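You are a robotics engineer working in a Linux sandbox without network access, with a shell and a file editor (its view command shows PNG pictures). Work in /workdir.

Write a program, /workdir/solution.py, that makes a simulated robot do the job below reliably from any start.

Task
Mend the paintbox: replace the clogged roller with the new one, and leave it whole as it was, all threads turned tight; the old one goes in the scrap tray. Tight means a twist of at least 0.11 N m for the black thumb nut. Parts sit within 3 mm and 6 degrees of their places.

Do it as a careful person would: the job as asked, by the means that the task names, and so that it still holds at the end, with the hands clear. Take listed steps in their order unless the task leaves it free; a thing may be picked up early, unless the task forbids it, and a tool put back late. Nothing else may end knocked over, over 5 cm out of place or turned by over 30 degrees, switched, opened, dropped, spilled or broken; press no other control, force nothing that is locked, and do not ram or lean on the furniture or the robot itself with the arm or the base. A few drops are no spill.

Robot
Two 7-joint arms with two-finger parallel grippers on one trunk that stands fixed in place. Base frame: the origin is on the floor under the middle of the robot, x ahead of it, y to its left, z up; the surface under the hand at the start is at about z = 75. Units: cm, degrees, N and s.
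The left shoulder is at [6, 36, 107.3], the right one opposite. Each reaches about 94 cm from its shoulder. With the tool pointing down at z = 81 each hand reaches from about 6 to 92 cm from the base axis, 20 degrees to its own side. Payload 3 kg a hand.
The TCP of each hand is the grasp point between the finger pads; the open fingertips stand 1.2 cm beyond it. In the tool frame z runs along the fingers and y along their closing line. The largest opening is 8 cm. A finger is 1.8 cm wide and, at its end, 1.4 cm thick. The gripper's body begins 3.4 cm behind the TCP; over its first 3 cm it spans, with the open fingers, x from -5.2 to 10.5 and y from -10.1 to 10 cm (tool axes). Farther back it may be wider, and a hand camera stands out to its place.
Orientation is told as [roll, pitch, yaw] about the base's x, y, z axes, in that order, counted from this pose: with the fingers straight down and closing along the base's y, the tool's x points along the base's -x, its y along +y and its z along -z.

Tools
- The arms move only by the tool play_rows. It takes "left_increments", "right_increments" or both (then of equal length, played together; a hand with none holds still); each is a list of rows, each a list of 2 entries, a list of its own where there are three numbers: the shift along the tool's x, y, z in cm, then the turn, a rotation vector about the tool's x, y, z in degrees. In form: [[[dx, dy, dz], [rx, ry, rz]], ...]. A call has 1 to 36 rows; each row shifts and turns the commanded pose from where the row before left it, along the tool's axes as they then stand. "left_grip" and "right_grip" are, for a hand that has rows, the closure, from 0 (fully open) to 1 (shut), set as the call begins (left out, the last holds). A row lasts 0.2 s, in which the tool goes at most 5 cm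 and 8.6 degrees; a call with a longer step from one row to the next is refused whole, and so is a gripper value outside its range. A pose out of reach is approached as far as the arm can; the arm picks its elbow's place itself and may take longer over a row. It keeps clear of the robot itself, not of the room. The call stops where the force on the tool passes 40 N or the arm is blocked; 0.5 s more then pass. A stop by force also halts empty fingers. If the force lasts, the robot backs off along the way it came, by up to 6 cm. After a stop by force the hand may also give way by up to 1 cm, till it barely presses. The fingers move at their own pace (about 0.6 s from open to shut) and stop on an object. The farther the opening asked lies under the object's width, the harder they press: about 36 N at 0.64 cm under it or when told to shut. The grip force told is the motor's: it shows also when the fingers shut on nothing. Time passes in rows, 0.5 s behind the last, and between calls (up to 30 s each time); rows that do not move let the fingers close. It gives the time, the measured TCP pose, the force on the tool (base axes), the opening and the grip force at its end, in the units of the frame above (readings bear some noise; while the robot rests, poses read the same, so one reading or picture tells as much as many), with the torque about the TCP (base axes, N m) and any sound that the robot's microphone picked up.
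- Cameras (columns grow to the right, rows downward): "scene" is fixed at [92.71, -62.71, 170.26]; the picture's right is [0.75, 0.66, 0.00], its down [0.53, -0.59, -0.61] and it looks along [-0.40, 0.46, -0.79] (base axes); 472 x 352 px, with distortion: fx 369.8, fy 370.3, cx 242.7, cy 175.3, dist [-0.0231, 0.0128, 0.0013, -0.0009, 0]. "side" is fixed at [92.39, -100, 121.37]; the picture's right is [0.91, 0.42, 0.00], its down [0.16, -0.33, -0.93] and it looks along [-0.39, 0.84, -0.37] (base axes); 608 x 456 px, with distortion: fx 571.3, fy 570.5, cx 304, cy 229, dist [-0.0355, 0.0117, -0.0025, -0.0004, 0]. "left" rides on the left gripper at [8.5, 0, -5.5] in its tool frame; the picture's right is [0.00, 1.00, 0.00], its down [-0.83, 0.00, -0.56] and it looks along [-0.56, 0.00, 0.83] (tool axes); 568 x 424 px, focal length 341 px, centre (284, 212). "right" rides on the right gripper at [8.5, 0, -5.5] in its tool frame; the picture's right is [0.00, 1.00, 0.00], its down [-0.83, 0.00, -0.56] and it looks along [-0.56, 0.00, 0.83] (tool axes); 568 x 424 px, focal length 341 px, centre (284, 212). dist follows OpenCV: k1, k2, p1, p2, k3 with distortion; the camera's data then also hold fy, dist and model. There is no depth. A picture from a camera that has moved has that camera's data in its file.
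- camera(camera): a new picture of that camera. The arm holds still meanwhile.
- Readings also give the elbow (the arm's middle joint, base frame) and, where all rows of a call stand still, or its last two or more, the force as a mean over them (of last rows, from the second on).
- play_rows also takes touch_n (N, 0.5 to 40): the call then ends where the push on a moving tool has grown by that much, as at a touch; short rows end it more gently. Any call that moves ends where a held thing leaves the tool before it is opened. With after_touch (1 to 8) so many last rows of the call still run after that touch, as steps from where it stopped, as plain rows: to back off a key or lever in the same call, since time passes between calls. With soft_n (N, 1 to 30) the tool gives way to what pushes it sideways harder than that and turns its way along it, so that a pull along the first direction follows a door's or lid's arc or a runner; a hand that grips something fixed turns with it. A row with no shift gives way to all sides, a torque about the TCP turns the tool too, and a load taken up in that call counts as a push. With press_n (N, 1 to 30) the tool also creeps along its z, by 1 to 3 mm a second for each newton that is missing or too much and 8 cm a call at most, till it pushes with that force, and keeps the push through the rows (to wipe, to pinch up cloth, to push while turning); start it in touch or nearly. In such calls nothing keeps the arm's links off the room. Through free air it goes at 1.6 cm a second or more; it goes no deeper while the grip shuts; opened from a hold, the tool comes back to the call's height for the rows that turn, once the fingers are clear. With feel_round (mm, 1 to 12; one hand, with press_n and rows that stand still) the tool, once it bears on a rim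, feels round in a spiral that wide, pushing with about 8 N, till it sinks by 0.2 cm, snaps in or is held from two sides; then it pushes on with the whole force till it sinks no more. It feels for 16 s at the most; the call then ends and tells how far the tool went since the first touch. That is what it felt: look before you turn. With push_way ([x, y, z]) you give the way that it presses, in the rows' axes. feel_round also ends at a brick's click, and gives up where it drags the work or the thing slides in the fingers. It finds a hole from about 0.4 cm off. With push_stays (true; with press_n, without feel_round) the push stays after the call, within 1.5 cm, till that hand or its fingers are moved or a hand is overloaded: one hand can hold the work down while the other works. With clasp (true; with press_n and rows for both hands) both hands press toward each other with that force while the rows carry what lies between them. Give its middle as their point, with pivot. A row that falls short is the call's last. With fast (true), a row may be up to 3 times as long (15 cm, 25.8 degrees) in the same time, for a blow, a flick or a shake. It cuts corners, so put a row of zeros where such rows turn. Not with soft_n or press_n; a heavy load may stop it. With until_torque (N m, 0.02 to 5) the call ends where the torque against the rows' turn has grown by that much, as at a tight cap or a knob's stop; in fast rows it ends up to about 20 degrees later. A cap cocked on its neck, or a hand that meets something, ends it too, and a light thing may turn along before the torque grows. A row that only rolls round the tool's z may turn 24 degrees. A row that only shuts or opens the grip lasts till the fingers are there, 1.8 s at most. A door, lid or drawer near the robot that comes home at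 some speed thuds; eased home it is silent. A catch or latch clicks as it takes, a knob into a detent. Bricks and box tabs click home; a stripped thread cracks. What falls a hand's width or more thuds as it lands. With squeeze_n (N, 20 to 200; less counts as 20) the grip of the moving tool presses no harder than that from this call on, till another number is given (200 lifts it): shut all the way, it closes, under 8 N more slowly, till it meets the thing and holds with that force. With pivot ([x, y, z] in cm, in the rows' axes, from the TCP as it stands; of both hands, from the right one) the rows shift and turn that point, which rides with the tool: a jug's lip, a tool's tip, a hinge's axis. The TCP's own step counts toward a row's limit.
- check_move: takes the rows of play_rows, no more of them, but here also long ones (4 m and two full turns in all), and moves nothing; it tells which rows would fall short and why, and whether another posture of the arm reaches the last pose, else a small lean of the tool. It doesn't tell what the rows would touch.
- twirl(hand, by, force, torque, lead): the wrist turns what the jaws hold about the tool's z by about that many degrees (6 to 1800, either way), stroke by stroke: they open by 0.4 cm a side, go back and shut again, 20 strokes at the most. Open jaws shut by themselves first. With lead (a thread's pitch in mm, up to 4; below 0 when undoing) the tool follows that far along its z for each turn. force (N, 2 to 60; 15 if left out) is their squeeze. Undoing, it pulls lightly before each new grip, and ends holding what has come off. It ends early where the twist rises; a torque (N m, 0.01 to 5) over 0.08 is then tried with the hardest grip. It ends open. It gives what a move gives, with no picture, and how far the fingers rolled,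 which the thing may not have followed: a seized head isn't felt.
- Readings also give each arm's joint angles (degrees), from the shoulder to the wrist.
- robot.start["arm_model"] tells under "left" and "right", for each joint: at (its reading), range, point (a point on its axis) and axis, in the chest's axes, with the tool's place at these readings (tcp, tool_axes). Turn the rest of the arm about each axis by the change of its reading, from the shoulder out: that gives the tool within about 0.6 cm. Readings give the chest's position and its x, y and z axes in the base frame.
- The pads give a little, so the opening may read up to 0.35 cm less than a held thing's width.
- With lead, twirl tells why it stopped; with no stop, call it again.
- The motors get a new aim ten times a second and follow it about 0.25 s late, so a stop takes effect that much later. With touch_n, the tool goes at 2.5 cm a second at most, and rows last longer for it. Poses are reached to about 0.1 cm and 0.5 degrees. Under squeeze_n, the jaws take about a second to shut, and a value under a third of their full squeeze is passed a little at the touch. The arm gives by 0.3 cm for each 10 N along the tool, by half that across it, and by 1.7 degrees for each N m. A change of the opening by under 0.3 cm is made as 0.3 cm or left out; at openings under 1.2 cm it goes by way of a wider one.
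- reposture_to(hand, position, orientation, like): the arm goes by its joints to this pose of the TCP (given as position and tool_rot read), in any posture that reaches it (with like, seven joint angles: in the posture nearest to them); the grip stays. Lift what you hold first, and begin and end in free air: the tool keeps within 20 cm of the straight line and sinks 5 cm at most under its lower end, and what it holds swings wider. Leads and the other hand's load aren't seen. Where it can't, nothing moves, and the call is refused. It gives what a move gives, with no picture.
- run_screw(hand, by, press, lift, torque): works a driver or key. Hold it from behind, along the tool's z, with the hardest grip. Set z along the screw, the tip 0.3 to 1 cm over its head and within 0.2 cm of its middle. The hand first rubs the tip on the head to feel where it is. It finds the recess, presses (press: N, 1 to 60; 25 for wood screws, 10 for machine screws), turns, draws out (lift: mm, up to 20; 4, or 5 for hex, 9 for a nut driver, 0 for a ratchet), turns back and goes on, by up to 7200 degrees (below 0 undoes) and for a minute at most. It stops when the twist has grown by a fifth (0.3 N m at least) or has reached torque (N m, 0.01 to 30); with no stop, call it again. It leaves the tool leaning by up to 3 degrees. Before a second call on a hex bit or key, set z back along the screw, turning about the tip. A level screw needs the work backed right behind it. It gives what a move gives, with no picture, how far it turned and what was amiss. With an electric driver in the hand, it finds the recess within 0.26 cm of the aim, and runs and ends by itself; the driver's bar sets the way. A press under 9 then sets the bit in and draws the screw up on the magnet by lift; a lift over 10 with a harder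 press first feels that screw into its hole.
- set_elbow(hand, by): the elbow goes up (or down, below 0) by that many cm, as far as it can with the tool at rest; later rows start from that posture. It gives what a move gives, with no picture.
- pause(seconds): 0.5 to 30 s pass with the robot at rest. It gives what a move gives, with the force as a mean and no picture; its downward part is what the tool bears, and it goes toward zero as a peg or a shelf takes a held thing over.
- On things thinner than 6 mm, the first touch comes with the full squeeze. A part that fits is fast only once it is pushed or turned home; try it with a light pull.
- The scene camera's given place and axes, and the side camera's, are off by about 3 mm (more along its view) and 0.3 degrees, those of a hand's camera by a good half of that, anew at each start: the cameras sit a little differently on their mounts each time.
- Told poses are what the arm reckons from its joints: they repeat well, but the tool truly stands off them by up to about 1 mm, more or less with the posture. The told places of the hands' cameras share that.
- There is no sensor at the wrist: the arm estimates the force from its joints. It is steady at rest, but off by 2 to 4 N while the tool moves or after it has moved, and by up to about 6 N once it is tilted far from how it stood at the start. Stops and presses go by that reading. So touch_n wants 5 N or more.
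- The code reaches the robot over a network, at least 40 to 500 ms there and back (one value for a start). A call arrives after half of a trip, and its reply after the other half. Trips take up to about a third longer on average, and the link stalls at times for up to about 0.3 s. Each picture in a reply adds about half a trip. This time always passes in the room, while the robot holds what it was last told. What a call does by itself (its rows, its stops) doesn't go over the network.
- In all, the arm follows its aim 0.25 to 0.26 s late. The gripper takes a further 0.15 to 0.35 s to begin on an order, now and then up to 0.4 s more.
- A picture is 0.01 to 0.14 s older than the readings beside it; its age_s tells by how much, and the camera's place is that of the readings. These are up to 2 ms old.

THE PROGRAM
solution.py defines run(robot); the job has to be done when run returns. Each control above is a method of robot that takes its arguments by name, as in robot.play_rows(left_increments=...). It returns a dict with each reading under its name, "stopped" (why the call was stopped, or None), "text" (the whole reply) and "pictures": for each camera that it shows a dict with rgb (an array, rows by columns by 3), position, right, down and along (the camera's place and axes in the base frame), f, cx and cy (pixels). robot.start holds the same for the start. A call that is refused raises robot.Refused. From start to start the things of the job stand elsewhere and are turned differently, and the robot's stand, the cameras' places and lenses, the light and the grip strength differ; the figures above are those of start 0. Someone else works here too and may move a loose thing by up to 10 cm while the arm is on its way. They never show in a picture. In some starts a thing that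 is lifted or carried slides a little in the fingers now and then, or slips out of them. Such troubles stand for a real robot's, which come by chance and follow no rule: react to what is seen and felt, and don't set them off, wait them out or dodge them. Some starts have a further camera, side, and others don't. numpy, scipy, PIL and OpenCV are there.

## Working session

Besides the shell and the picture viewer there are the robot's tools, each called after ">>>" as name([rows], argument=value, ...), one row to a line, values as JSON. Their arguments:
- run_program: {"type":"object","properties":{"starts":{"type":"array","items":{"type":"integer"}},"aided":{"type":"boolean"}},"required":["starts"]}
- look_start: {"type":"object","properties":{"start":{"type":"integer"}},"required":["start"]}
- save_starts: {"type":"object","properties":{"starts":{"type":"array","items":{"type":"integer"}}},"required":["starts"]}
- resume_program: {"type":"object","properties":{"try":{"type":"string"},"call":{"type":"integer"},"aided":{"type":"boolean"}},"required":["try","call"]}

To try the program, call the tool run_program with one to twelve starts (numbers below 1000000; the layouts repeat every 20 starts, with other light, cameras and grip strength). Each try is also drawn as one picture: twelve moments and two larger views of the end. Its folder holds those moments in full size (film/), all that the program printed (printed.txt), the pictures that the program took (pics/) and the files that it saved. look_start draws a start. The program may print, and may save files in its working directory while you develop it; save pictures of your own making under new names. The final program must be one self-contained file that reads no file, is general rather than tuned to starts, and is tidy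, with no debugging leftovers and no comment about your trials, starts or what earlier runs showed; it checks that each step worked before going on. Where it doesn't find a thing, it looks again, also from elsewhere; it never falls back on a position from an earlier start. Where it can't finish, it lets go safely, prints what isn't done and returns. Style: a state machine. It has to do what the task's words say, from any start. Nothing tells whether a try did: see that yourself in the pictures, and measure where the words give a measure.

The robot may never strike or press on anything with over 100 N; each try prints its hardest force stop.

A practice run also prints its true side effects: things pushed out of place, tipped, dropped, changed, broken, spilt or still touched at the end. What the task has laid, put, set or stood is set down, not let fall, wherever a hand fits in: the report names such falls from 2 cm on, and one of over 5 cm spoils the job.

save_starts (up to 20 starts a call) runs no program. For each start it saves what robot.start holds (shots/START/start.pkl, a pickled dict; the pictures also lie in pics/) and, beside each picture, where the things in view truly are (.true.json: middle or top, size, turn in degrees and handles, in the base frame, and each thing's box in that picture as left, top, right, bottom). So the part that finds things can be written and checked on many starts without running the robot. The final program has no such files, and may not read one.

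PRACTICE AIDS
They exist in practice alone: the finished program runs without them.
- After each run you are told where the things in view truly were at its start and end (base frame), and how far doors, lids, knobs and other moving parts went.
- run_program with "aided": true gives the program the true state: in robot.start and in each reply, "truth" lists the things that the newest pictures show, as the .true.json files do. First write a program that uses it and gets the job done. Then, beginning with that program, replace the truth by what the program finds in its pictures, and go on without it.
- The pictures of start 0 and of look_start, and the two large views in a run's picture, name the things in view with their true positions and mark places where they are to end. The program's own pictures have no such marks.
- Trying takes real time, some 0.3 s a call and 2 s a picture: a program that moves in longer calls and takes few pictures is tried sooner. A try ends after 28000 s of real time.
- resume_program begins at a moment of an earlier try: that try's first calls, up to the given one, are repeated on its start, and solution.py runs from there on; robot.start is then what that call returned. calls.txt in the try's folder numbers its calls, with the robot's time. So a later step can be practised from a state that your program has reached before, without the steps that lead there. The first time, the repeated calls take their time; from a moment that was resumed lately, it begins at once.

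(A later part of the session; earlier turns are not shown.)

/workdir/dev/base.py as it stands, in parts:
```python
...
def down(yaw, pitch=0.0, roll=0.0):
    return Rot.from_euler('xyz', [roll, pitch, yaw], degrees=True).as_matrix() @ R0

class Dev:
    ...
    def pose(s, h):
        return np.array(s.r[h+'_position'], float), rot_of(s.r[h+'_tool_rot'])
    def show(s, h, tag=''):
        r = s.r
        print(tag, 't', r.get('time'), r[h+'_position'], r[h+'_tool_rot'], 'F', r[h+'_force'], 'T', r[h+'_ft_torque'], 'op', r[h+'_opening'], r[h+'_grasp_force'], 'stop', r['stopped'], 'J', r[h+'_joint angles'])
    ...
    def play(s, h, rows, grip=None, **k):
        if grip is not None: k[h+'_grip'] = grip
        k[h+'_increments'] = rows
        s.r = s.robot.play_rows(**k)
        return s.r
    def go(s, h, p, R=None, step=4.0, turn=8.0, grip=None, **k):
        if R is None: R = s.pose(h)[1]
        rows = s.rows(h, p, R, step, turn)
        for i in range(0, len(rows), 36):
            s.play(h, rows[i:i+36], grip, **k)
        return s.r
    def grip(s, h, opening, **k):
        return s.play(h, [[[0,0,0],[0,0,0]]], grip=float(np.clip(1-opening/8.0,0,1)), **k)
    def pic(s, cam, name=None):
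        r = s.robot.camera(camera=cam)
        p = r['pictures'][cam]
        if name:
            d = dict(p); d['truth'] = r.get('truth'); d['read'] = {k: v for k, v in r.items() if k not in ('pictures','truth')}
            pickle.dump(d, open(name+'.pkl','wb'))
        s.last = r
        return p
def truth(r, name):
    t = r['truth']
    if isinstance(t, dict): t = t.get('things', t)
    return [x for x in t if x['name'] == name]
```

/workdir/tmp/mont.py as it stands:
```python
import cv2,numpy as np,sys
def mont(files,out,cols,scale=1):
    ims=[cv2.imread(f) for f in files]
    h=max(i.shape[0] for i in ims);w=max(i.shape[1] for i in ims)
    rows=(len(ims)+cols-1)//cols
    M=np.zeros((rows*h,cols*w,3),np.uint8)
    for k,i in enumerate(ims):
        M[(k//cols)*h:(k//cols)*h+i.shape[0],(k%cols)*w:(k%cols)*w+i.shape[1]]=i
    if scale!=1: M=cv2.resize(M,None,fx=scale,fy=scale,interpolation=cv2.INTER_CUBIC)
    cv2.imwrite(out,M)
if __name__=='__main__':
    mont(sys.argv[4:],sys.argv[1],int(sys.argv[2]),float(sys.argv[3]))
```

>>> run_program(starts=[0], aided=true)

```text
start 0: the program ran to its end; ended at 103 s after 13 calls; force stops 0; side effects: none; picture: runs/003_start0/film.png
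truly, at the start (base frame, cm): paintbox middle [48.9, 2.5, 77.8], turned 44.0 degrees; new roller middle [56.2, -17.4, 77.7], turned 81.0 degrees; roller cover middle [48.9, 2.5, 80.0], turned 44.0 degrees; black thumb nut middle [45.2, -1.1, 80.2], turned 44.0 degrees; black thumb nut middle [52.6, 6.2, 80.2], turned 44.0 degrees; clogged roller middle [48.9, 2.5, 78.4], turned 44.0 degrees; scrap tin top [39.8, 23.2, 75.4], turned -59.0 degrees; rivet press lever middle [72.8, 33.4, 103.9], turned to -0.0 degrees (shut 0.0, open 55.0); rivet press ram middle [69.0, 30.0, 89.5], slid to -0.0 (shut 0.0, open 2.6); hot stamp lever middle [71.9, 57.6, 105.0], turned to -0.0 degrees (shut 0.0, open 55.0); hot stamp ram middle [70.0, 53.5, 87.2], slid to -0.0 (shut 0.0, open 2.6); nylon mallet middle [64.3, 41.3, 77.0], turned -1.0 degrees; hot stamp press middle [67.2, 53.5, 86.2], turned 90.0 degrees; roller rest middle [56.2, -17.4, 76.4], turned 81.0 degrees; crooked brown whisker middle [60.9, 20.9, 75.6], turned 144.0 degrees; brown whisker middle [58.8, 20.4, 75.6], turned -62.0 degrees
truly, at the end (base frame, cm): paintbox middle [51.3, 0.2, 77.8], turned 58.0 degrees; new roller middle [56.2, -17.4, 77.7], turned 81.0 degrees; roller cover middle [51.3, 0.2, 80.0], turned 58.0 degrees; black thumb nut middle [48.5, -4.2, 80.4], turned 133.0 degrees; black thumb nut middle [54.0, 4.6, 80.2], turned 58.0 degrees; clogged roller middle [51.3, 0.2, 78.4], turned 58.0 degrees; scrap tin top [39.8, 23.2, 75.4], turned -59.0 degrees; rivet press lever middle [72.8, 33.4, 103.9], turned to -0.0 degrees (shut 0.0, open 55.0); rivet press ram middle [69.0, 30.0, 89.5], slid to -0.0 (shut 0.0, open 2.6); roller rest middle [56.2, -17.4, 76.4], turned 81.0 degrees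; brown whisker middle [59.4, 15.5, 75.6], turned 74.0 degrees; brown whisker middle [61.3, 15.7, 75.6], turned -62.0 degrees; brown cat holder middle [59.4, 18.0, 75.3], turned 96.0 degrees; pattern sheet middle [68.8, 4.6, 75.0], its own corners [[75.2, 4.9, 75.2], [70.6, 10.7, 75.0], [62.3, 4.2, 75.0], [66.9, -1.6, 75.0]], 100% lying open; brown nose middle [60.1, 18.1, 75.5], turned 96.0 degrees; memo pad middle [68.8, 5.6, 75.4], turned 136.0 degrees
truly, parts that move: rivet press lever turns from 0 (shut) to 55 (open) degrees: -0 at the start, -0 to -0 on the way, -0 at the end; rivet press ram slides from 0 (shut) to 26 (open) mm: -0 at the start, -0 to -0 on the way, -0 at the end; hot stamp lever turns from 0 (shut) to 55 (open) degrees: -0 at the start, -0 to -0 on the way, -0 at the end; hot stamp ram slides from 0 (shut) to 26 (open) mm: -0 at the start, -0 to -0 on the way, -0 at the end
 t 5.0 [45.14, -1.0, 84.97] [0.3, -0.1, -1.2] F [-2.2, -1.3, 1.6] T [0.1, -0.42, -0.02] op 3.25 0.1 stop None J [22.4, 18.7, 18.4, 132.4, -11.5, 30.0, 51.0]
 t 5.8 [45.2, -1.06, 83.03] [-0.1, 0.2, -0.6] F [-0.5, -2.0, 2.2] T [0.25, -0.12, -0.25] op 3.25 0.1 stop None J [23.0, 21.5, 17.4, 131.8, -13.1, 28.4, 51.5]
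 t 7.6 [45.16, -1.16, 81.81] [0.1, 0.1, -1.0] F [-1.3, -1.3, 2.1] T [0.24, -0.11, -0.07] op 3.25 0.0 stop stopped in row 1 (right hand): the force on the tool changed by as much as was asked; the commanded pose now lies on the row's line, as far along as the tool got J [23.7, 23.1, 16.4, 131.9, -14.1, 26.5, 52.6]
time: 33.2
right_position: [45.19, -1.12, 81.98]
right_tool_rot: [0.2, 0.0, 179.1]
right_force: [-0.6, -1.5, 2.1]
right_mean force: [-0.59, -1.5, 2.15]
right_ft_torque: [0.29, -0.14, -0.06]
right_opening: 3.3
right_grasp_force: 0.0
right_joint angles: [-7.0, 32.3, 45.6, 129.3, -42.5, 34.6, -108.1]
fingers rolled: -360.0
strokes: 3
[('paintbox', [49.0, 2.5, 77.8], 44.0, 0), ('black thumb nut', [45.2, -1.1, 80.3], 43.0, 0), ('black thumb nut', [52.7, 6.1, 80.2], 44.0, 0)]
time: 80.8
right_position: [45.4, -1.05, 82.13]
right_tool_rot: [0.5, 0.0, -176.7]
right_force: [-1.5, -2.0, 1.0]
right_mean force: [-1.53, -2.03, 0.99]
right_ft_torque: [0.28, -0.14, -0.1]
right_opening: 3.38
right_grasp_force: 0.0
right_joint angles: [-5.3, 31.4, 44.1, 129.1, -40.7, 34.5, -113.5]
fingers rolled: -360.0
strokes: 6
[('paintbox', [49.1, 2.5, 77.8], 43.0, 0), ('black thumb nut', [45.3, -1.1, 80.4], 28.0, 0), ('black thumb nut', [52.9, 6.0, 80.2], 43.0, 0)]
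time: 102.9
right_position: [45.34, -1.16, 81.88]
right_tool_rot: [0.1, 0.7, 93.5]
right_force: [-1.8, -3.1, 1.5]
right_mean force: [-1.8, -3.17, 1.52]
right_ft_torque: [0.44, 0.0, -0.02]
right_opening: 0.03
right_grasp_force: 0.2
right_joint angles: [11.8, 25.4, 27.6, 130.7, -25.0, 29.3, -34.2]
fingers rolled: -90.0
strokes: 2
stopped: the grip shut on nothing
[('paintbox', [51.3, 0.2, 77.8], 58.0, 0), ('black thumb nut', [48.5, -4.2, 80.4], 133.0, 0), ('black thumb nut', [54.0, 4.6, 80.2], 58.0, 0)]
```

```bash
cd /workdir; ls runs/003_start0/pics/*right.png; python3 tmp/mont.py tmp/a.png 3 1 $(ls runs/003_start0/pics/*right.png | tail -5)
```

```text
runs/003_start0/pics/000_right.png
runs/003_start0/pics/006_right.png
runs/003_start0/pics/008_right.png
runs/003_start0/pics/011_right.png
runs/003_start0/pics/014_right.png
runs/003_start0/pics/017_right.png
```

View /workdir/tmp/a.png

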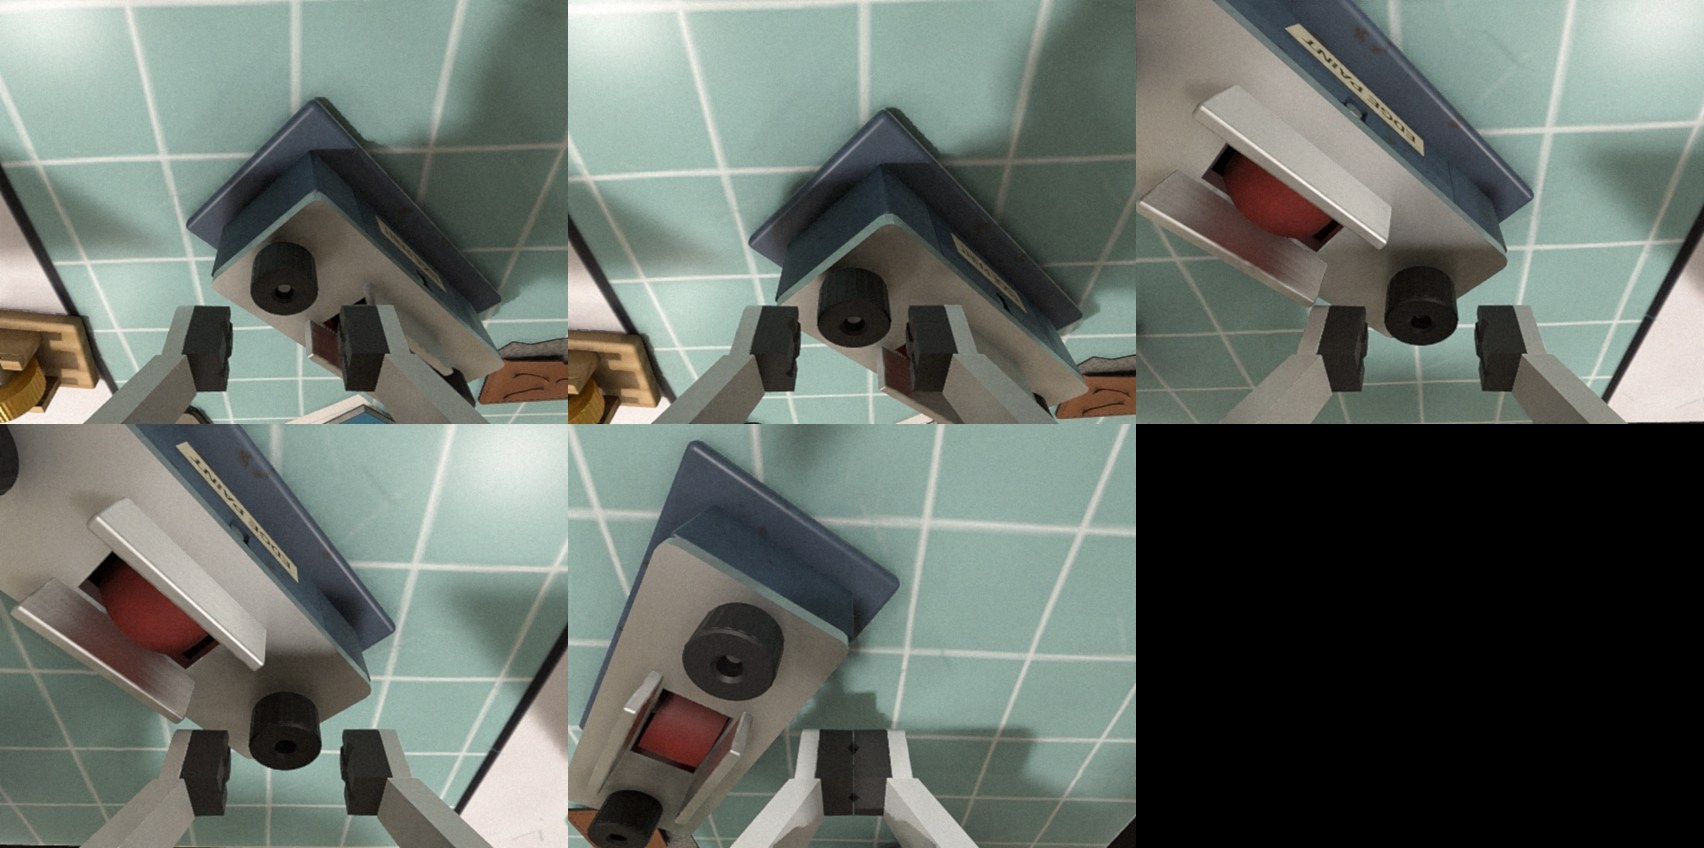

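View /workdir/runs/003_start0/film.png

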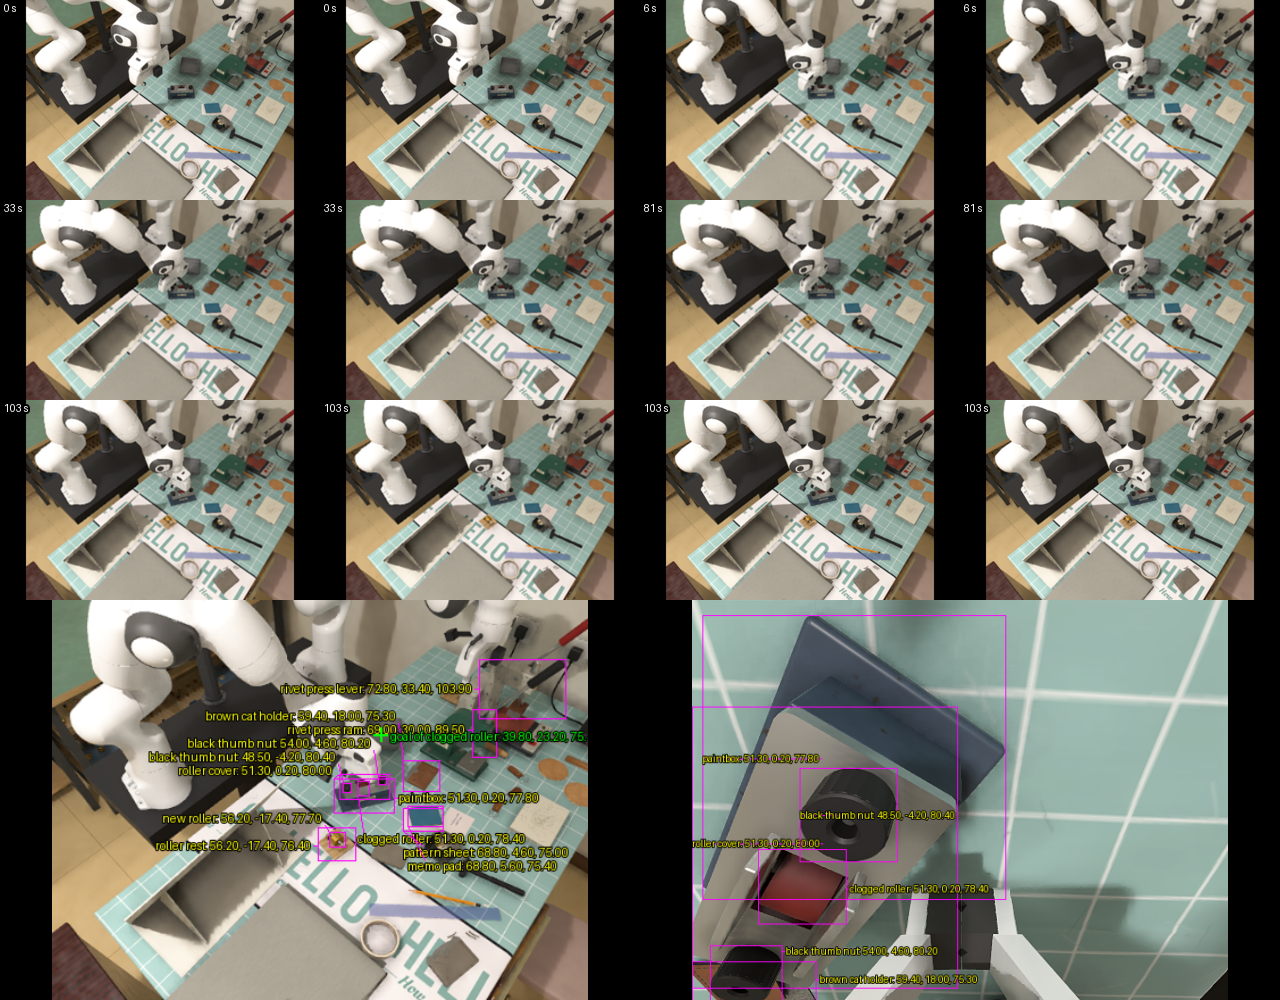

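```bash
cd /workdir; cat > tmp/geo.py <<'E'
import numpy as np, cv2, pickle, math, json
def load(f):
    if f.endswith('.pkl'): return pickle.load(open(f,'rb'))
    d=json.load(open(f[:-4]+'.json')); d['rgb']=cv2.imread(f)[:,:,::-1].copy(); return d
def proj(p,P):
    P=np.asarray(P,float)-np.array(p['position'])
    z=P@np.array(p['along']); x=P@np.array(p['right'])/z; y=P@np.array(p['down'])/z
    return np.stack([p['cx']+p['f']*x,p['cy']+p.get('fy',p['f'])*y],-1)
def ray(p,u,v):
    d=np.array(p['along'])+(u-p['cx'])/p['f']*np.array(p['right'])+(v-p['cy'])/p['f']*np.array(p['down'])
    return np.array(p['position']),d/np.linalg.norm(d)
def tri(obs):
    A=np.zeros((3,3));b=np.zeros(3)
    for p,u,v in obs:
        o,d=ray(p,u,v);M=np.eye(3)-np.outer(d,d);A+=M;b+=M@o
    return np.linalg.solve(A,b)
def frame(c,a):
    a=math.radians(a);R=np.array([[math.cos(a),-math.sin(a),0],[math.sin(a),math.cos(a),0],[0,0,1]])
    return lambda P: np.asarray(P,float)@R.T+np.array([c[0],c[1],0])
def rect(p,c,a,z,hx,hy,s=50,grid=True):
    xs=np.arange(-hx,hx,1/s);ys=np.arange(hy,-hy,-1/s)
    X,Y=np.meshgrid(xs,ys);P=frame(c,a)(np.stack([X,Y,X*0+z],-1))
    uv=proj(p,P).astype(np.float32)
    im=cv2.remap(np.ascontiguousarray(p['rgb'][:,:,::-1]),uv[...,0],uv[...,1],cv2.INTER_CUBIC)
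    if grid:
        for x in range(-int(hx),int(hx)+1):
            for y in range(-int(hy),int(hy)+1):
                cv2.drawMarker(im,(int(round((x+hx)*s)),int(round((hy-y)*s))),(0,255,255) if x and y else (0,255,0),cv2.MARKER_CROSS,7,1)
    return im
E
cat > tmp/g1.py <<'E'
import sys; sys.path.insert(0,'tmp')
from geo import *
V=[load(f'runs/002_start0/v{i}.pkl') for i in range(10)]
c=(48.9,2.5);a=44
rows=[]
for z in (79.5,81.1):
    rows.append(np.hstack([rect(V[i],c,a,z,7.5,3.5) for i in (7,3)]))
rows.append(np.hstack([rect(V[i],c,a,z,7.5,3.5) for i,z in ((1,79.5),(1,81.1))]))
cv2.imwrite('tmp/a.png',np.vstack(rows))
E
python3 tmp/g1.py
```

```text
(no output)
```

View /workdir/tmp/a.png

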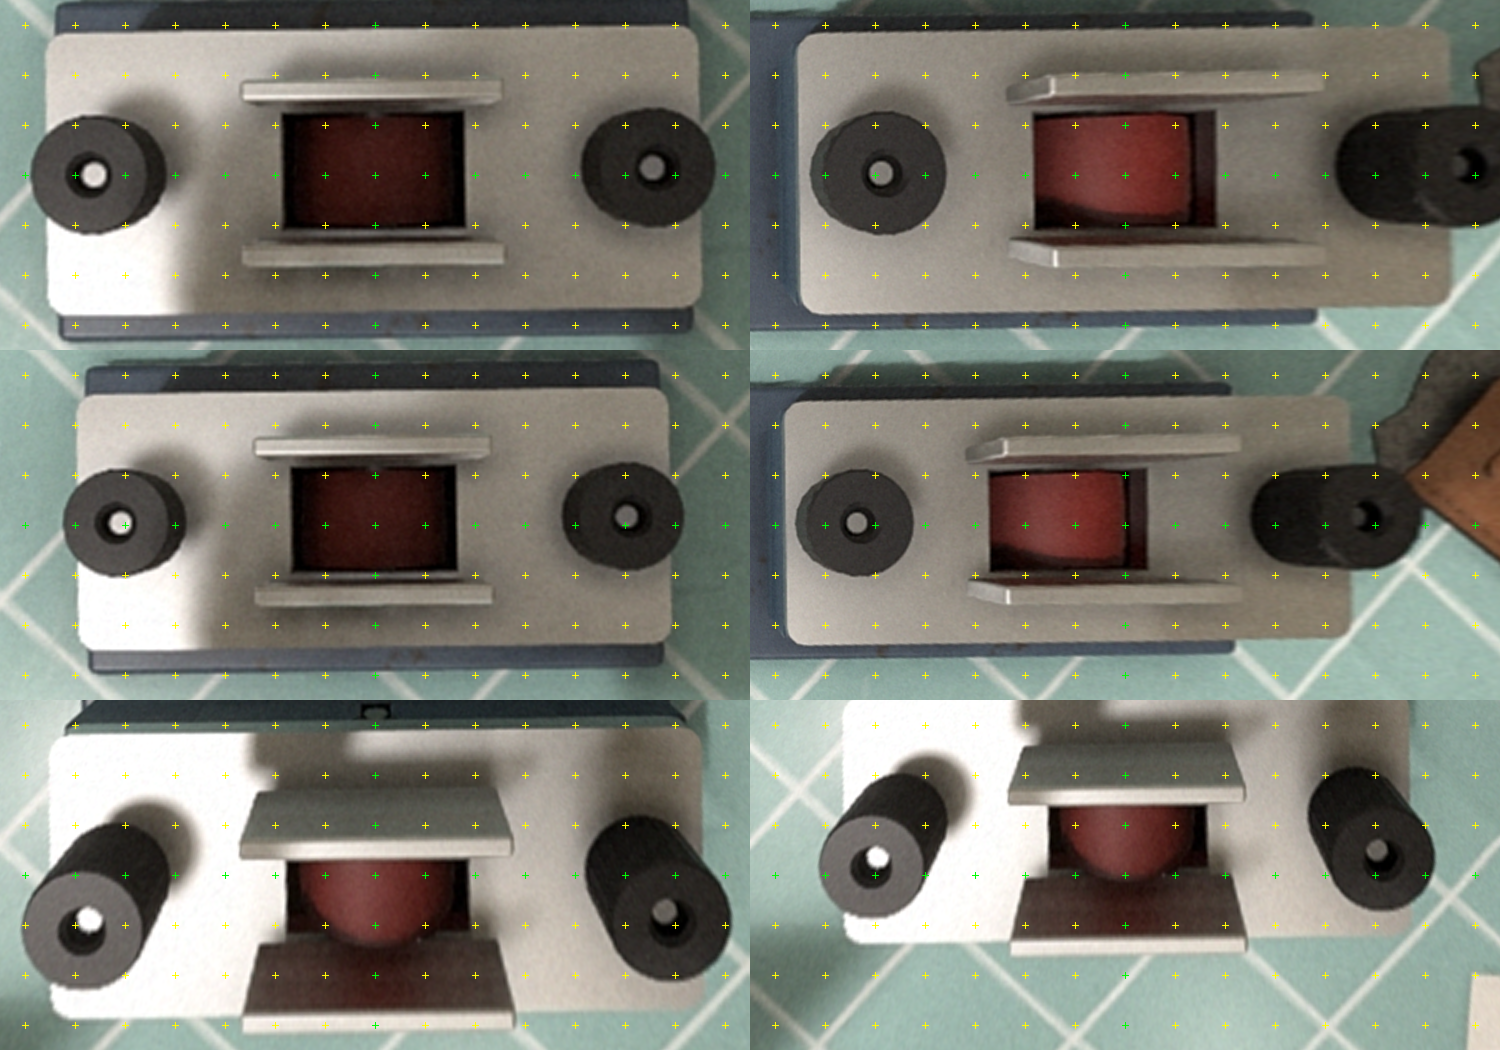

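```bash
cd /workdir; cat >> dev/base.py <<'E'
def extra(r):
    return ' | '.join(l for l in r['text'].split('\n') if not l.startswith(('left_','right_','chest','time')))
def tr(D, names=('black thumb nut','paintbox'), cam='right', name=None):
    D.pic(cam, name)
    print('   TRUTH', [(t['name'][:9], t.get('centre'), t['yaw'], t.get('tilt')) for t in D.last['truth'] if t['name'] in names])
def roll(D, h, deg, dz=0.0, per=23.0, **k):
    n = int(math.ceil(abs(deg)/per))
    return D.play(h, [[[0,0,dz/n],[0,0,deg/n]]]*n, **k)
E
cat > dev/e3.py <<'E'
def run(robot):
    D = Dev(robot)
    box = truth(robot.start, 'paintbox')[0]
    c = np.array(box['centre']); a = box['yaw']+0.4
    u = np.array([math.cos(math.radians(a)), math.sin(math.radians(a)), 0])
    h = 'right'
    p, R = D.pose(h)
    D.go(h, [p[0], p[1], 110])
    D.go(h, [c[0], c[1], 110])
    n = c - 5.2*u
    yaw = a
    D.go(h, [n[0], n[1], 85], down(yaw), grip=1-2.7/8); D.show(h)
    for i in range(3):
        D.go(h, [n[0], n[1], 83], down(yaw)); D.show(h)
    for i in range(2):
        D.play(h, [[[0,0,0],[0,0,0]]]); D.show(h)
    D.go(h, [n[0], n[1], 80.9], down(yaw), step=0.4); D.show(h)
    tr(D)
    roll(D, h, 100); D.show(h); print(extra(D.r))
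    tr(D)
    for i in range(20):
        D.grip(h, 0, squeeze_n=20); D.show(h, 'shut')
        try:
            roll(D, h, -240, dz=-0.067)
        except robot.Refused as e:
            print(e); roll(D, h, -240); D.play(h, [[[0,0,-0.067],[0,0,0]]])
        D.show(h, 'turned'); print(extra(D.r))
        D.play(h, [[[0,0,-0.2],[0,0,0]]]); D.show(h, 'pull')
        tr(D)
        D.play(h, [[[0,0,0.2],[0,0,0]]])
        D.grip(h, 2.7); D.show(h, 'open')
        roll(D, h, 240); D.show(h, 'back')
E
cat dev/base.py dev/e3.py > solution.py
```

```text
(no output)
```

>>> run_program(starts=[0], aided=true)

```text
start 0: the program ran to its end; ended at 230 s after 152 calls; force stops 0; side effects: none; picture: runs/004_start0/film.png
truly, at the start (base frame, cm): paintbox middle [48.9, 2.5, 77.8], turned 44.0 degrees; new roller middle [56.2, -17.4, 77.7], turned 81.0 degrees; roller cover middle [48.9, 2.5, 80.0], turned 44.0 degrees; black thumb nut middle [45.2, -1.1, 80.2], turned 44.0 degrees; black thumb nut middle [52.6, 6.2, 80.2], turned 44.0 degrees; clogged roller middle [48.9, 2.5, 78.4], turned 44.0 degrees; scrap tin top [39.8, 23.2, 75.4], turned -59.0 degrees; rivet press lever middle [72.8, 33.4, 103.9], turned to -0.0 degrees (shut 0.0, open 55.0); rivet press ram middle [69.0, 30.0, 89.5], slid to -0.0 (shut 0.0, open 2.6); hot stamp lever middle [71.9, 57.6, 105.0], turned to -0.0 degrees (shut 0.0, open 55.0); hot stamp ram middle [70.0, 53.5, 87.2], slid to -0.0 (shut 0.0, open 2.6); nylon mallet middle [64.3, 41.3, 77.0], turned -1.0 degrees; hot stamp press middle [67.2, 53.5, 86.2], turned 90.0 degrees; roller rest middle [56.2, -17.4, 76.4], turned 81.0 degrees; crooked brown whisker middle [60.9, 20.9, 75.6], turned 144.0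 degrees; brown whisker middle [58.8, 20.4, 75.6], turned -62.0 degrees
truly, at the end (base frame, cm): paintbox middle [49.2, 2.8, 77.8], turned 44.0 degrees; new roller middle [56.2, -17.4, 77.7], turned 81.0 degrees; roller cover middle [49.2, 2.8, 80.0], turned 44.0 degrees; black thumb nut middle [45.5, -0.8, 80.8], turned -40.0 degrees; black thumb nut middle [52.9, 6.4, 80.2], turned 44.0 degrees; clogged roller middle [49.2, 2.8, 78.4], turned 44.0 degrees; scrap tin top [39.8, 23.2, 75.4], turned -59.0 degrees; rivet press lever middle [72.8, 33.4, 103.9], turned to -0.0 degrees (shut 0.0, open 55.0); rivet press ram middle [69.0, 30.0, 89.5], slid to -0.0 (shut 0.0, open 2.6); roller rest middle [56.2, -17.4, 76.4], turned 81.0 degrees; brown whisker middle [59.4, 15.5, 75.6], turned 74.0 degrees; brown whisker middle [61.3, 15.7, 75.6], turned -62.0 degrees; brown cat holder middle [59.4, 18.0, 75.3], turned 96.0 degrees; brown nose middle [60.1, 18.1, 75.5], turned 96.0 degrees; pattern sheet middle [68.8, 4.6, 75.0], its own corners [[75.2, 4.9, 75.2], [70.6, 10.7, 75.0], [62.3, 4.2, 75.0], [66.9, -1.6, 75.0]], 100% lying open; memo pad middle [68.8, 5.6, 75.4], turned 136.0 degrees
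truly, parts that move: rivet press lever turns from 0 (shut) to 55 (open) degrees: -0 at the start, -0 to -0 on the way, -0 at the end; rivet press ram slides from 0 (shut) to 26 (open) mm: -0 at the start, -0 to -0 on the way, -0 at the end; hot stamp lever turns from 0 (shut) to 55 (open) degrees: -0 at the start, -0 to -0 on the way, -0 at the end; hot stamp ram slides from 0 (shut) to 26 (open) mm: -0 at the start, -0 to -0 on the way, -0 at the end
8, 77.8], 44.0, 0), ('black thu', [45.5, -0.8, 80.8], -40.0, 0), ('black thu', [52.9, 6.4, 80.2], 44.0, 0)]
open t 204.5 [45.14, -1.1, 82.85] [0.4, -0.1, -175.6] F [-1.2, 0.0, 3.4] T [0.27, -0.09, 0.11] op 2.7 0.1 stop None J [-6.0, 30.1, 45.0, 129.8, -39.1, 34.7, -115.7]
back t 207.4 [45.12, -1.03, 82.92] [-0.1, -0.1, -56.2] F [-0.3, -1.3, 1.4] T [0.25, -0.15, 0.06] op 2.7 0.1 stop None J [40.2, 20.5, 1.5, 132.3, -1.2, 27.3, 98.9]
shut t 209.5 [45.15, -1.07, 82.92] [-0.1, -0.1, -55.5] F [-1.4, -1.3, 1.1] T [0.33, -0.34, -0.01] op 0.0 0.1 stop None J [40.0, 20.5, 1.6, 132.3, -1.4, 27.3, 98.3]
turned t 212.3 [45.11, -1.1, 83.03] [-0.1, 0.0, -175.2] F [-2.1, -3.0, 3.7] T [0.55, -0.19, -0.04] op 0.0 0.0 stop None J [-6.2, 29.7, 45.2, 130.2, -38.6, 34.1, -116.4]
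right joints allow a turn about the tool's z of: [300.0, -110.0]
pull t 213.2 [45.12, -1.12, 83.15] [-0.1, -0.1, -175.7] F [-1.7, -2.8, 4.7] T [0.48, -0.2, -0.05] op 0.0 0.0 stop None J [-6.3, 29.5, 45.3, 130.2, -38.2, 34.2, -116.2]
   TRUTH [('paintbox', [49.2, 2.8, 77.8], 44.0, 0), ('black thu', [45.5, -0.8, 80.8], -40.0, 0), ('black thu', [52.9, 6.4, 80.2], 44.0, 0)]
open t 215.6 [45.1, -1.09, 82.98] [-0.1, -0.1, -175.7] F [-1.5, -3.3, 4.0] T [0.43, -0.1, -0.16] op 2.7 0.0 stop None J [-6.1, 29.7, 45.0, 130.2, -38.5, 34.1, -116.0]
back t 218.4 [45.12, -1.06, 82.98] [-0.1, 0.2, -56.1] F [-0.5, -0.8, 2.2] T [0.15, -0.17, -0.09] op 2.7 0.0 stop None J [40.0, 20.4, 1.6, 132.3, -0.9, 27.3, 98.4]
shut t 220.5 [45.12, -1.09, 82.97] [-0.1, 0.1, -55.8] F [-0.6, -1.0, 2.8] T [0.18, -0.19, 0.01] op 0.0 0.0 stop None J [39.9, 20.4, 1.7, 132.4, -1.0, 27.3, 98.1]
turned t 223.3 [45.13, -1.09, 83.12] [0.2, 0.1, -175.5] F [-1.4, -0.7, 1.7] T [0.36, -0.15, -0.14] op 0.0 0.1 stop None J [-6.0, 29.5, 45.1, 130.1, -38.5, 34.4, -116.1]
right joints allow a turn about the tool's z of: [300.0, -110.0]
pull t 224.2 [45.14, -1.1, 83.33] [0.2, 0.2, -175.6] F [-0.1, -1.1, 0.7] T [0.37, -0.1, -0.2] op 0.0 0.0 stop None J [-6.2, 29.1, 45.3, 130.3, -38.3, 34.4, -116.2]
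   TRUTH [('paintbox', [49.2, 2.8, 77.8], 44.0, 0), ('black thu', [45.5, -0.8, 80.8], -40.0, 0), ('black thu', [52.9, 6.4, 80.2], 44.0, 0)]
open t 226.6 [45.11, -1.1, 83.13] [0.1, 0.2, -175.6] F [0.3, -1.7, 1.2] T [0.48, -0.14, -0.08] op 2.7 0.1 stop None J [-5.9, 29.4, 45.0, 130.2, -38.6, 34.2, -116.0]
back t 229.5 [45.14, -1.13, 83.1] [-0.3, -0.1, -55.9] F [-2.8, -3.2, 2.3] T [0.46, -0.44, -0.05] op 2.7 0.0 stop None J [39.9, 20.3, 1.7, 132.2, -1.3, 27.8, 98.6]
```

```bash
cd /workdir; grep -E "TRUTH|pull" runs/004_start0/printed.txt | cut -c1-190
```

```text
   TRUTH [('paintbox', [48.9, 2.5, 77.8], 44.0, 0), ('black thu', [45.2, -1.1, 80.2], 44.0, 0), ('black thu', [52.6, 6.2, 80.2], 44.0, 0)]
   TRUTH [('paintbox', [48.9, 2.5, 77.8], 44.0, 0), ('black thu', [45.2, -1.1, 80.2], 44.0, 0), ('black thu', [52.6, 6.2, 80.2], 44.0, 0)]
pull t 18.6 [45.14, -1.09, 81.0] [0.1, 0.1, -175.5] F [0.3, -1.6, -6.1] T [0.46, -0.13, -0.2] op 2.13 17.6 stop None J [-4.9, 32.9, 43.2, 129.2, -43.3, 33.2, -113.0]
   TRUTH [('paintbox', [48.8, 2.5, 77.8], 44.0, 0), ('black thu', [45.1, -1.1, 80.3], -76.0, 0), ('black thu', [52.6, 6.1, 80.2], 44.0, 0)]
pull t 29.1 [45.06, -1.1, 81.08] [0.2, 0.1, -175.3] F [-3.7, -0.6, -3.5] T [0.38, -0.07, 0.02] op 2.13 16.9 stop None J [-5.2, 32.9, 43.6, 129.3, -43.3, 33.5, -113.0]
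   TRUTH [('paintbox', [48.8, 2.5, 77.8], 44.0, 0), ('black thu', [45.1, -1.1, 80.3], 164.0, 0), ('black thu', [52.6, 6.1, 80.2], 44.0, 0)]
pull t 40.2 [45.06, -1.12, 81.2] [0.1, 0.0, -175.0] F [-4.2, -0.2, -5.0] T [0.34, -0.16, -0.11] op 2.11 17.3 stop None J [-5.5, 32.8, 43.9, 129.3, -43.2, 33.5, -113.5]
   TRUTH [('paintbox', [48.8, 2.5, 77.8], 44.0, 0), ('black thu', [45.1, -1.1, 80.4], 44.0, 0), ('black thu', [52.6, 6.1, 80.2], 44.0, 0)]
pull t 51.1 [45.08, -1.11, 81.29] [0.1, 0.0, -175.3] F [-5.0, -1.6, -3.7] T [0.49, -0.14, -0.07] op 2.13 17.3 stop None J [-5.6, 32.6, 44.0, 129.4, -42.8, 33.5, -113.4]
   TRUTH [('paintbox', [48.8, 2.5, 77.8], 44.0, 0), ('black thu', [45.1, -1.1, 80.5], -75.0, 0), ('black thu', [52.6, 6.1, 80.2], 44.0, 0)]
pull t 61.9 [45.06, -1.09, 81.44] [0.2, 0.1, -175.4] F [-4.6, -0.4, -3.5] T [0.37, -0.12, 0.05] op 2.13 17.7 stop None J [-5.6, 32.4, 44.1, 129.5, -42.8, 33.6, -113.3]
   TRUTH [('paintbox', [48.8, 2.5, 77.8], 44.0, 0), ('black thu', [45.1, -1.1, 80.5], 165.0, 0), ('black thu', [52.6, 6.1, 80.2], 44.0, 0)]
pull t 72.8 [45.06, -1.09, 81.53] [0.2, 0.2, -175.5] F [-1.3, -0.2, -5.4] T [0.35, -0.06, -0.12] op 2.13 17.9 stop None J [-5.6, 32.2, 44.1, 129.5, -42.6, 33.6, -113.3]
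   TRUTH [('paintbox', [48.9, 2.5, 77.8], 44.0, 0), ('black thu', [45.1, -1.1, 80.6], 45.0, 0), ('black thu', [52.6, 6.2, 80.2], 44.0, 0)]
pull t 83.3 [45.1, -1.09, 81.62] [0.1, 0.2, -175.7] F [1.5, 0.1, -1.1] T [0.26, 0.08, 0.09] op 2.13 17.2 stop None J [-5.7, 32.1, 44.2, 129.6, -42.5, 33.6, -113.2]
   TRUTH [('paintbox', [48.9, 2.5, 77.8], 44.0, 0), ('black thu', [45.1, -1.1, 80.7], -74.0, 0), ('black thu', [52.6, 6.1, 80.2], 44.0, 0)]
pull t 95.0 [45.07, -1.11, 81.76] [0.4, 0.1, -175.4] F [-2.8, -1.5, -3.9] T [0.12, -0.09, 0.0] op 2.13 17.4 stop None J [-5.6, 31.8, 44.3, 129.5, -42.0, 34.0, -113.8]
   TRUTH [('paintbox', [48.9, 2.5, 77.8], 44.0, 0), ('black thu', [45.1, -1.1, 80.7], 166.0, 0), ('black thu', [52.6, 6.1, 80.2], 44.0, 0)]
pull t 106.0 [45.12, -1.11, 82.09] [0.2, 0.2, -175.7] F [-1.5, -2.2, 1.1] T [0.34, -0.18, -0.15] op 2.13 17.0 stop None J [-6.1, 31.5, 44.8, 129.7, -41.6, 34.1, -113.8]
   TRUTH [('paintbox', [48.8, 2.5, 77.8], 44.0, 0), ('black thu', [45.2, -1.1, 81.0], 46.0, 0), ('black thu', [52.6, 6.2, 80.2], 44.0, 0)]
pull t 116.3 [45.13, -1.1, 82.19] [0.5, 0.0, -175.7] F [-1.6, -0.1, 0.0] T [0.26, -0.06, -0.03] op 2.13 17.3 stop None J [-5.9, 31.3, 44.8, 129.5, -41.1, 34.5, -114.2]
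   TRUTH [('paintbox', [48.8, 2.5, 77.8], 44.0, 0), ('black thu', [45.2, -1.1, 81.1], -75.0, 1), ('black thu', [52.6, 6.1, 80.2], 44.0, 0)]
pull t 127.1 [45.14, -1.13, 82.29] [0.1, -0.2, -175.7] F [-1.2, -0.9, 1.9] T [0.33, -0.16, 0.16] op 2.13 17.4 stop None J [-6.4, 31.3, 45.1, 129.6, -40.7, 34.4, -114.6]
   TRUTH [('paintbox', [48.8, 2.5, 77.8], 44.0, 0), ('black thu', [45.1, -1.1, 81.1], 166.0, 0), ('black thu', [52.6, 6.1, 80.2], 44.0, 0)]
pull t 137.8 [45.1, -1.13, 82.4] [0.1, 0.2, -175.5] F [-1.9, -0.5, -0.4] T [0.23, -0.12, -0.24] op 2.08 21.2 stop None J [-6.1, 30.8, 44.9, 130.0, -40.7, 34.0, -114.6]
   TRUTH [('paintbox', [48.9, 2.5, 77.8], 44.0, 0), ('black thu', [45.2, -1.1, 81.1], 49.0, 0), ('black thu', [52.6, 6.1, 80.2], 44.0, 0)]
pull t 148.7 [45.15, -1.13, 82.52] [0.1, 0.0, -175.6] F [-0.5, -1.5, 0.9] T [0.41, 0.04, -0.1] op 2.08 21.3 stop None J [-6.1, 30.7, 44.9, 129.9, -40.2, 34.1, -115.0]
   TRUTH [('paintbox', [48.9, 2.5, 77.8], 44.0, 0), ('black thu', [45.1, -1.1, 81.1], -72.0, 0), ('black thu', [52.6, 6.1, 80.2], 44.0, 0)]
pull t 158.9 [45.15, -1.04, 82.61] [-0.1, 0.0, -175.7] F [-0.3, 0.2, 3.5] T [0.08, -0.01, -0.08] op 2.08 20.9 stop None J [-6.1, 30.4, 44.9, 129.9, -39.7, 34.0, -115.2]
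   TRUTH [('paintbox', [48.9, 2.5, 77.8], 44.0, 0), ('black thu', [45.1, -1.1, 81.1], 168.0, 0), ('black thu', [52.6, 6.1, 80.2], 44.0, 0)]
pull t 169.6 [45.1, -1.11, 82.75] [0.1, 0.2, -175.7] F [-1.1, -1.2, 2.1] T [0.27, -0.24, -0.01] op 2.08 21.1 stop None J [-6.0, 30.0, 44.9, 130.1, -39.6, 34.0, -115.2]
   TRUTH [('paintbox', [48.9, 2.5, 77.8], 44.0, 0), ('black thu', [45.1, -1.1, 81.1], 48.0, 0), ('black thu', [52.6, 6.1, 80.2], 44.0, 0)]
pull t 180.2 [45.17, -1.09, 82.85] [0.3, -0.1, -175.6] F [-2.1, -2.7, 1.5] T [0.45, -0.16, -0.23] op 2.08 21.2 stop None J [-6.3, 30.2, 45.3, 129.8, -39.4, 34.7, -115.4]
   TRUTH [('paintbox', [48.8, 2.5, 77.8], 44.0, 0), ('black thu', [45.1, -1.1, 81.1], -72.0, 1), ('black thu', [52.6, 6.1, 80.2], 44.0, 0)]
pull t 191.1 [45.15, -1.07, 82.94] [0.0, 0.0, -175.7] F [-1.8, -1.4, 2.0] T [0.47, -0.15, 0.0] op 0.0 28.2 stop None J [-6.2, 29.9, 45.1, 130.0, -38.8, 34.2, -115.8]
   TRUTH [('paintbox', [49.2, 2.8, 77.8], 44.0, 0), ('black thu', [45.5, -0.8, 80.8], 8.0, 0), ('black thu', [52.9, 6.4, 80.2], 44.0, 0)]
pull t 202.0 [45.15, -1.1, 83.06] [0.1, 0.3, -175.6] F [-0.9, -0.4, 2.1] T [0.31, 0.01, 0.12] op 0.0 0.0 stop None J [-6.2, 29.6, 45.2, 130.2, -39.1, 34.1, -115.6]
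   TRUTH [('paintbox', [49.2, 2.8, 77.8], 44.0, 0), ('black thu', [45.5, -0.8, 80.8], -40.0, 0), ('black thu', [52.9, 6.4, 80.2], 44.0, 0)]
pull t 213.2 [45.12, -1.12, 83.15] [-0.1, -0.1, -175.7] F [-1.7, -2.8, 4.7] T [0.48, -0.2, -0.05] op 0.0 0.0 stop None J [-6.3, 29.5, 45.3, 130.2, -38.2, 34.2, -116.2]
   TRUTH [('paintbox', [49.2, 2.8, 77.8], 44.0, 0), ('black thu', [45.5, -0.8, 80.8], -40.0, 0), ('black thu', [52.9, 6.4, 80.2], 44.0, 0)]
pull t 224.2 [45.14, -1.1, 83.33] [0.2, 0.2, -175.6] F [-0.1, -1.1, 0.7] T [0.37, -0.1, -0.2] op 0.0 0.0 stop None J [-6.2, 29.1, 45.3, 130.3, -38.3, 34.4, -116.2]
   TRUTH [('paintbox', [49.2, 2.8, 77.8], 44.0, 0), ('black thu', [45.5, -0.8, 80.8], -40.0, 0), ('black thu', [52.9, 6.4, 80.2], 44.0, 0)]
```

```bash
cd /workdir; cat > dev/e4.py <<'E'
def run(robot):
    D = Dev(robot)
    box = truth(robot.start, 'paintbox')[0]
    c = np.array(box['centre']); a = box['yaw']+0.4
    u = np.array([math.cos(math.radians(a)), math.sin(math.radians(a)), 0])
    h = 'right'
    p, R = D.pose(h)
    D.go(h, [p[0], p[1], 110])
    D.go(h, [c[0], c[1], 110])
    n = c - 5.2*u
    yaw = a
    D.go(h, [n[0], n[1], 85], down(yaw), grip=1-2.7/8)
    D.go(h, [n[0], n[1], 83], down(yaw))
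    D.go(h, [n[0], n[1], 80.95], down(yaw), step=0.4); D.show(h)
    D.grip(h, 0, squeeze_n=20)
    def st(tag):
        r = D.r
        print(tag, r['time'], r[h+'_position'], r[h+'_tool_rot'], 'T', r[h+'_ft_torque'][2], 'op', r[h+'_opening'], r[h+'_grasp_force'], extra(r))
    for i in range(8):
        roll(D, h, -5); st('undo')
    roll(D, h, -80); st('undo'); tr(D)
    for i in range(4):
        roll(D, h, 30, per=3, until_torque=0.08); st('until .08')
    tr(D)
    roll(D, h, -120); st('undo'); tr(D)
    for t in (0.13, 0.2, 0.3):
        D.r = robot.twirl(hand=h, by=240, force=15, torque=t, lead=1.0); st('twirl %s' % t); tr(D)
E
cat dev/base.py dev/e4.py > solution.py
```

```text
(no output)
```

>>> run_program(starts=[0], aided=true)

```text
start 0: the program ran to its end; ended at 77 s after 29 calls; force stops 0; side effects: none; picture: runs/005_start0/film.png
truly, at the start (base frame, cm): paintbox middle [48.9, 2.5, 77.8], turned 44.0 degrees; new roller middle [56.2, -17.4, 77.7], turned 81.0 degrees; roller cover middle [48.9, 2.5, 80.0], turned 44.0 degrees; black thumb nut middle [45.2, -1.1, 80.2], turned 44.0 degrees; black thumb nut middle [52.6, 6.2, 80.2], turned 44.0 degrees; clogged roller middle [48.9, 2.5, 78.4], turned 44.0 degrees; scrap tin top [39.8, 23.2, 75.4], turned -59.0 degrees; rivet press lever middle [72.8, 33.4, 103.9], turned to -0.0 degrees (shut 0.0, open 55.0); rivet press ram middle [69.0, 30.0, 89.5], slid to -0.0 (shut 0.0, open 2.6); hot stamp lever middle [71.9, 57.6, 105.0], turned to -0.0 degrees (shut 0.0, open 55.0); hot stamp ram middle [70.0, 53.5, 87.2], slid to -0.0 (shut 0.0, open 2.6); nylon mallet middle [64.3, 41.3, 77.0], turned -1.0 degrees; hot stamp press middle [67.2, 53.5, 86.2], turned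 90.0 degrees; roller rest middle [56.2, -17.4, 76.4], turned 81.0 degrees; crooked brown whisker middle [60.9, 20.9, 75.6], turned 144.0 degrees; brown whisker middle [58.8, 20.4, 75.6], turned -62.0 degrees
truly, at the end (base frame, cm): paintbox middle [49.2, 4.4, 77.8], turned 38.0 degrees; new roller middle [56.2, -17.4, 77.7], turned 81.0 degrees; roller cover middle [49.2, 4.4, 80.0], turned 38.0 degrees; black thumb nut middle [45.1, 1.2, 80.2], turned 32.0 degrees; black thumb nut middle [53.3, 7.7, 80.2], turned 38.0 degrees; clogged roller middle [49.2, 4.4, 78.4], turned 38.0 degrees; scrap tin top [39.8, 23.2, 75.4], turned -59.0 degrees; rivet press lever middle [72.8, 33.4, 103.9], turned to -0.0 degrees (shut 0.0, open 55.0); rivet press ram middle [69.0, 30.0, 89.5], slid to -0.0 (shut 0.0, open 2.6); roller rest middle [56.2, -17.4, 76.4], turned 81.0 degrees; brown whisker middle [59.4, 15.5, 75.6], turned 74.0 degrees; brown whisker middle [61.3, 15.7, 75.6], turned -62.0 degrees; brown cat holder middle [59.4, 18.0, 75.3], turned 96.0 degrees; brown nose middle [60.1, 18.1, 75.5], turned 96.0 degrees; pattern sheet middle [68.8, 4.6, 75.0], its own corners [[75.2, 4.9, 75.2], [70.6, 10.7, 75.0], [62.3, 4.2, 75.0], [66.9, -1.6, 75.0]], 100% lying open; memo pad middle [68.8, 5.6, 75.4], turned 136.0 degrees
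truly, parts that move: rivet press lever turns from 0 (shut) to 55 (open) degrees: -0 at the start, -0 to -0 on the way, -0 at the end; rivet press ram slides from 0 (shut) to 26 (open) mm: -0 at the start, -0 to -0 on the way, -0 at the end; hot stamp lever turns from 0 (shut) to 55 (open) degrees: -0 at the start, -0 to -0 on the way, -0 at the end; hot stamp ram slides from 0 (shut) to 26 (open) mm: -0 at the start, -0 to -0 on the way, -0 at the end
 joints allow a turn about the tool's z of: [200.0, -210.0]
undo 17.7 [45.09, -1.12, 81.03] [-0.1, 0.2, 164.7] T -0.18 op 2.11 17.4 right joints allow a turn about the tool's z of: [280.0, -130.0]
   TRUTH [('paintbox', [48.9, 2.5, 77.8], 44.0, 0), ('black thu', [45.2, -1.1, 80.2], 165.0, 0), ('black thu', [52.6, 6.1, 80.2], 44.0, 0)]
until .08 19.4 [45.09, -1.12, 81.03] [-0.1, 0.1, 157.2] T 0.05 op 2.11 17.6 right joints allow a turn about the tool's z of: [270.0, -140.0] | stopped in row 4 (right hand): the torque grew by the amount asked; the commanded pose is now the measured one
until .08 22.1 [45.11, -1.1, 81.02] [-0.1, 0.1, 127.0] T -0.15 op 2.11 17.5 right joints allow a turn about the tool's z of: [240.0, -170.0]
until .08 24.8 [45.13, -1.09, 81.01] [0.0, 0.1, 97.0] T -0.15 op 2.11 18.2 right joints allow a turn about the tool's z of: [210.0, -200.0]
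until .08 26.2 [45.13, -1.09, 81.01] [0.0, 0.1, 89.1] T -0.24 op 2.11 18.2 right joints allow a turn about the tool's z of: [210.0, -200.0] | stopped in row 4 (right hand): the torque grew by the amount asked; the commanded pose is now the measured one
   TRUTH [('paintbox', [48.9, 2.5, 77.8], 44.0, 0), ('black thu', [45.2, -1.1, 80.2], 89.0, 0), ('black thu', [52.6, 6.1, 80.2], 44.0, 0)]
undo 28.4 [45.09, -1.14, 81.06] [0.1, -0.2, -150.6] T 0.06 op 2.11 18.0 right joints allow a turn about the tool's z of: [330.0, -80.0]
   TRUTH [('paintbox', [48.9, 2.5, 77.8], 44.0, 0), ('black thu', [45.2, -1.1, 80.2], -151.0, 0), ('black thu', [52.6, 6.1, 80.2], 44.0, 0)]
twirl 0.13 46.1 [45.07, -1.15, 80.99] [0.0, -0.2, 60.5] T -0.21 op 3.33 0.1 fingers rolled: 193.0 | strokes: 3 | stopped: the twist at the wrist rose to the torque asked for
   TRUTH [('paintbox', [48.9, 2.5, 77.8], 44.0, 0), ('black thu', [45.1, -1.1, 80.2], 38.0, 0), ('black thu', [52.6, 6.1, 80.2], 44.0, 0)]
twirl 0.2 70.2 [45.09, -1.17, 82.29] [0.1, 0.1, -8.3] T -0.02 op 7.98 0.0 stopped: the force on the tool changed by as much as was asked; the commanded pose is now the measured one | fingers rolled: 63.0 | strokes: 2
   TRUTH [('paintbox', [49.2, 4.4, 77.8], 38.0, 0), ('black thu', [45.1, 1.2, 80.2], 32.0, 0), ('black thu', [53.3, 7.7, 80.2], 38.0, 0)]
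twirl 0.3 76.3 [45.09, -1.16, 82.3] [0.0, 0.1, -8.3] T -0.02 op 0.0 13.7 fingers rolled: 0.0 | strokes: 0 | stopped: the jaws are shut, and hold nothing
   TRUTH [('paintbox', [49.2, 4.4, 77.8], 38.0, 0), ('black thu', [45.1, 1.2, 80.2], 32.0, 0), ('black thu', [53.3, 7.7, 80.2], 38.0, 0)]
```

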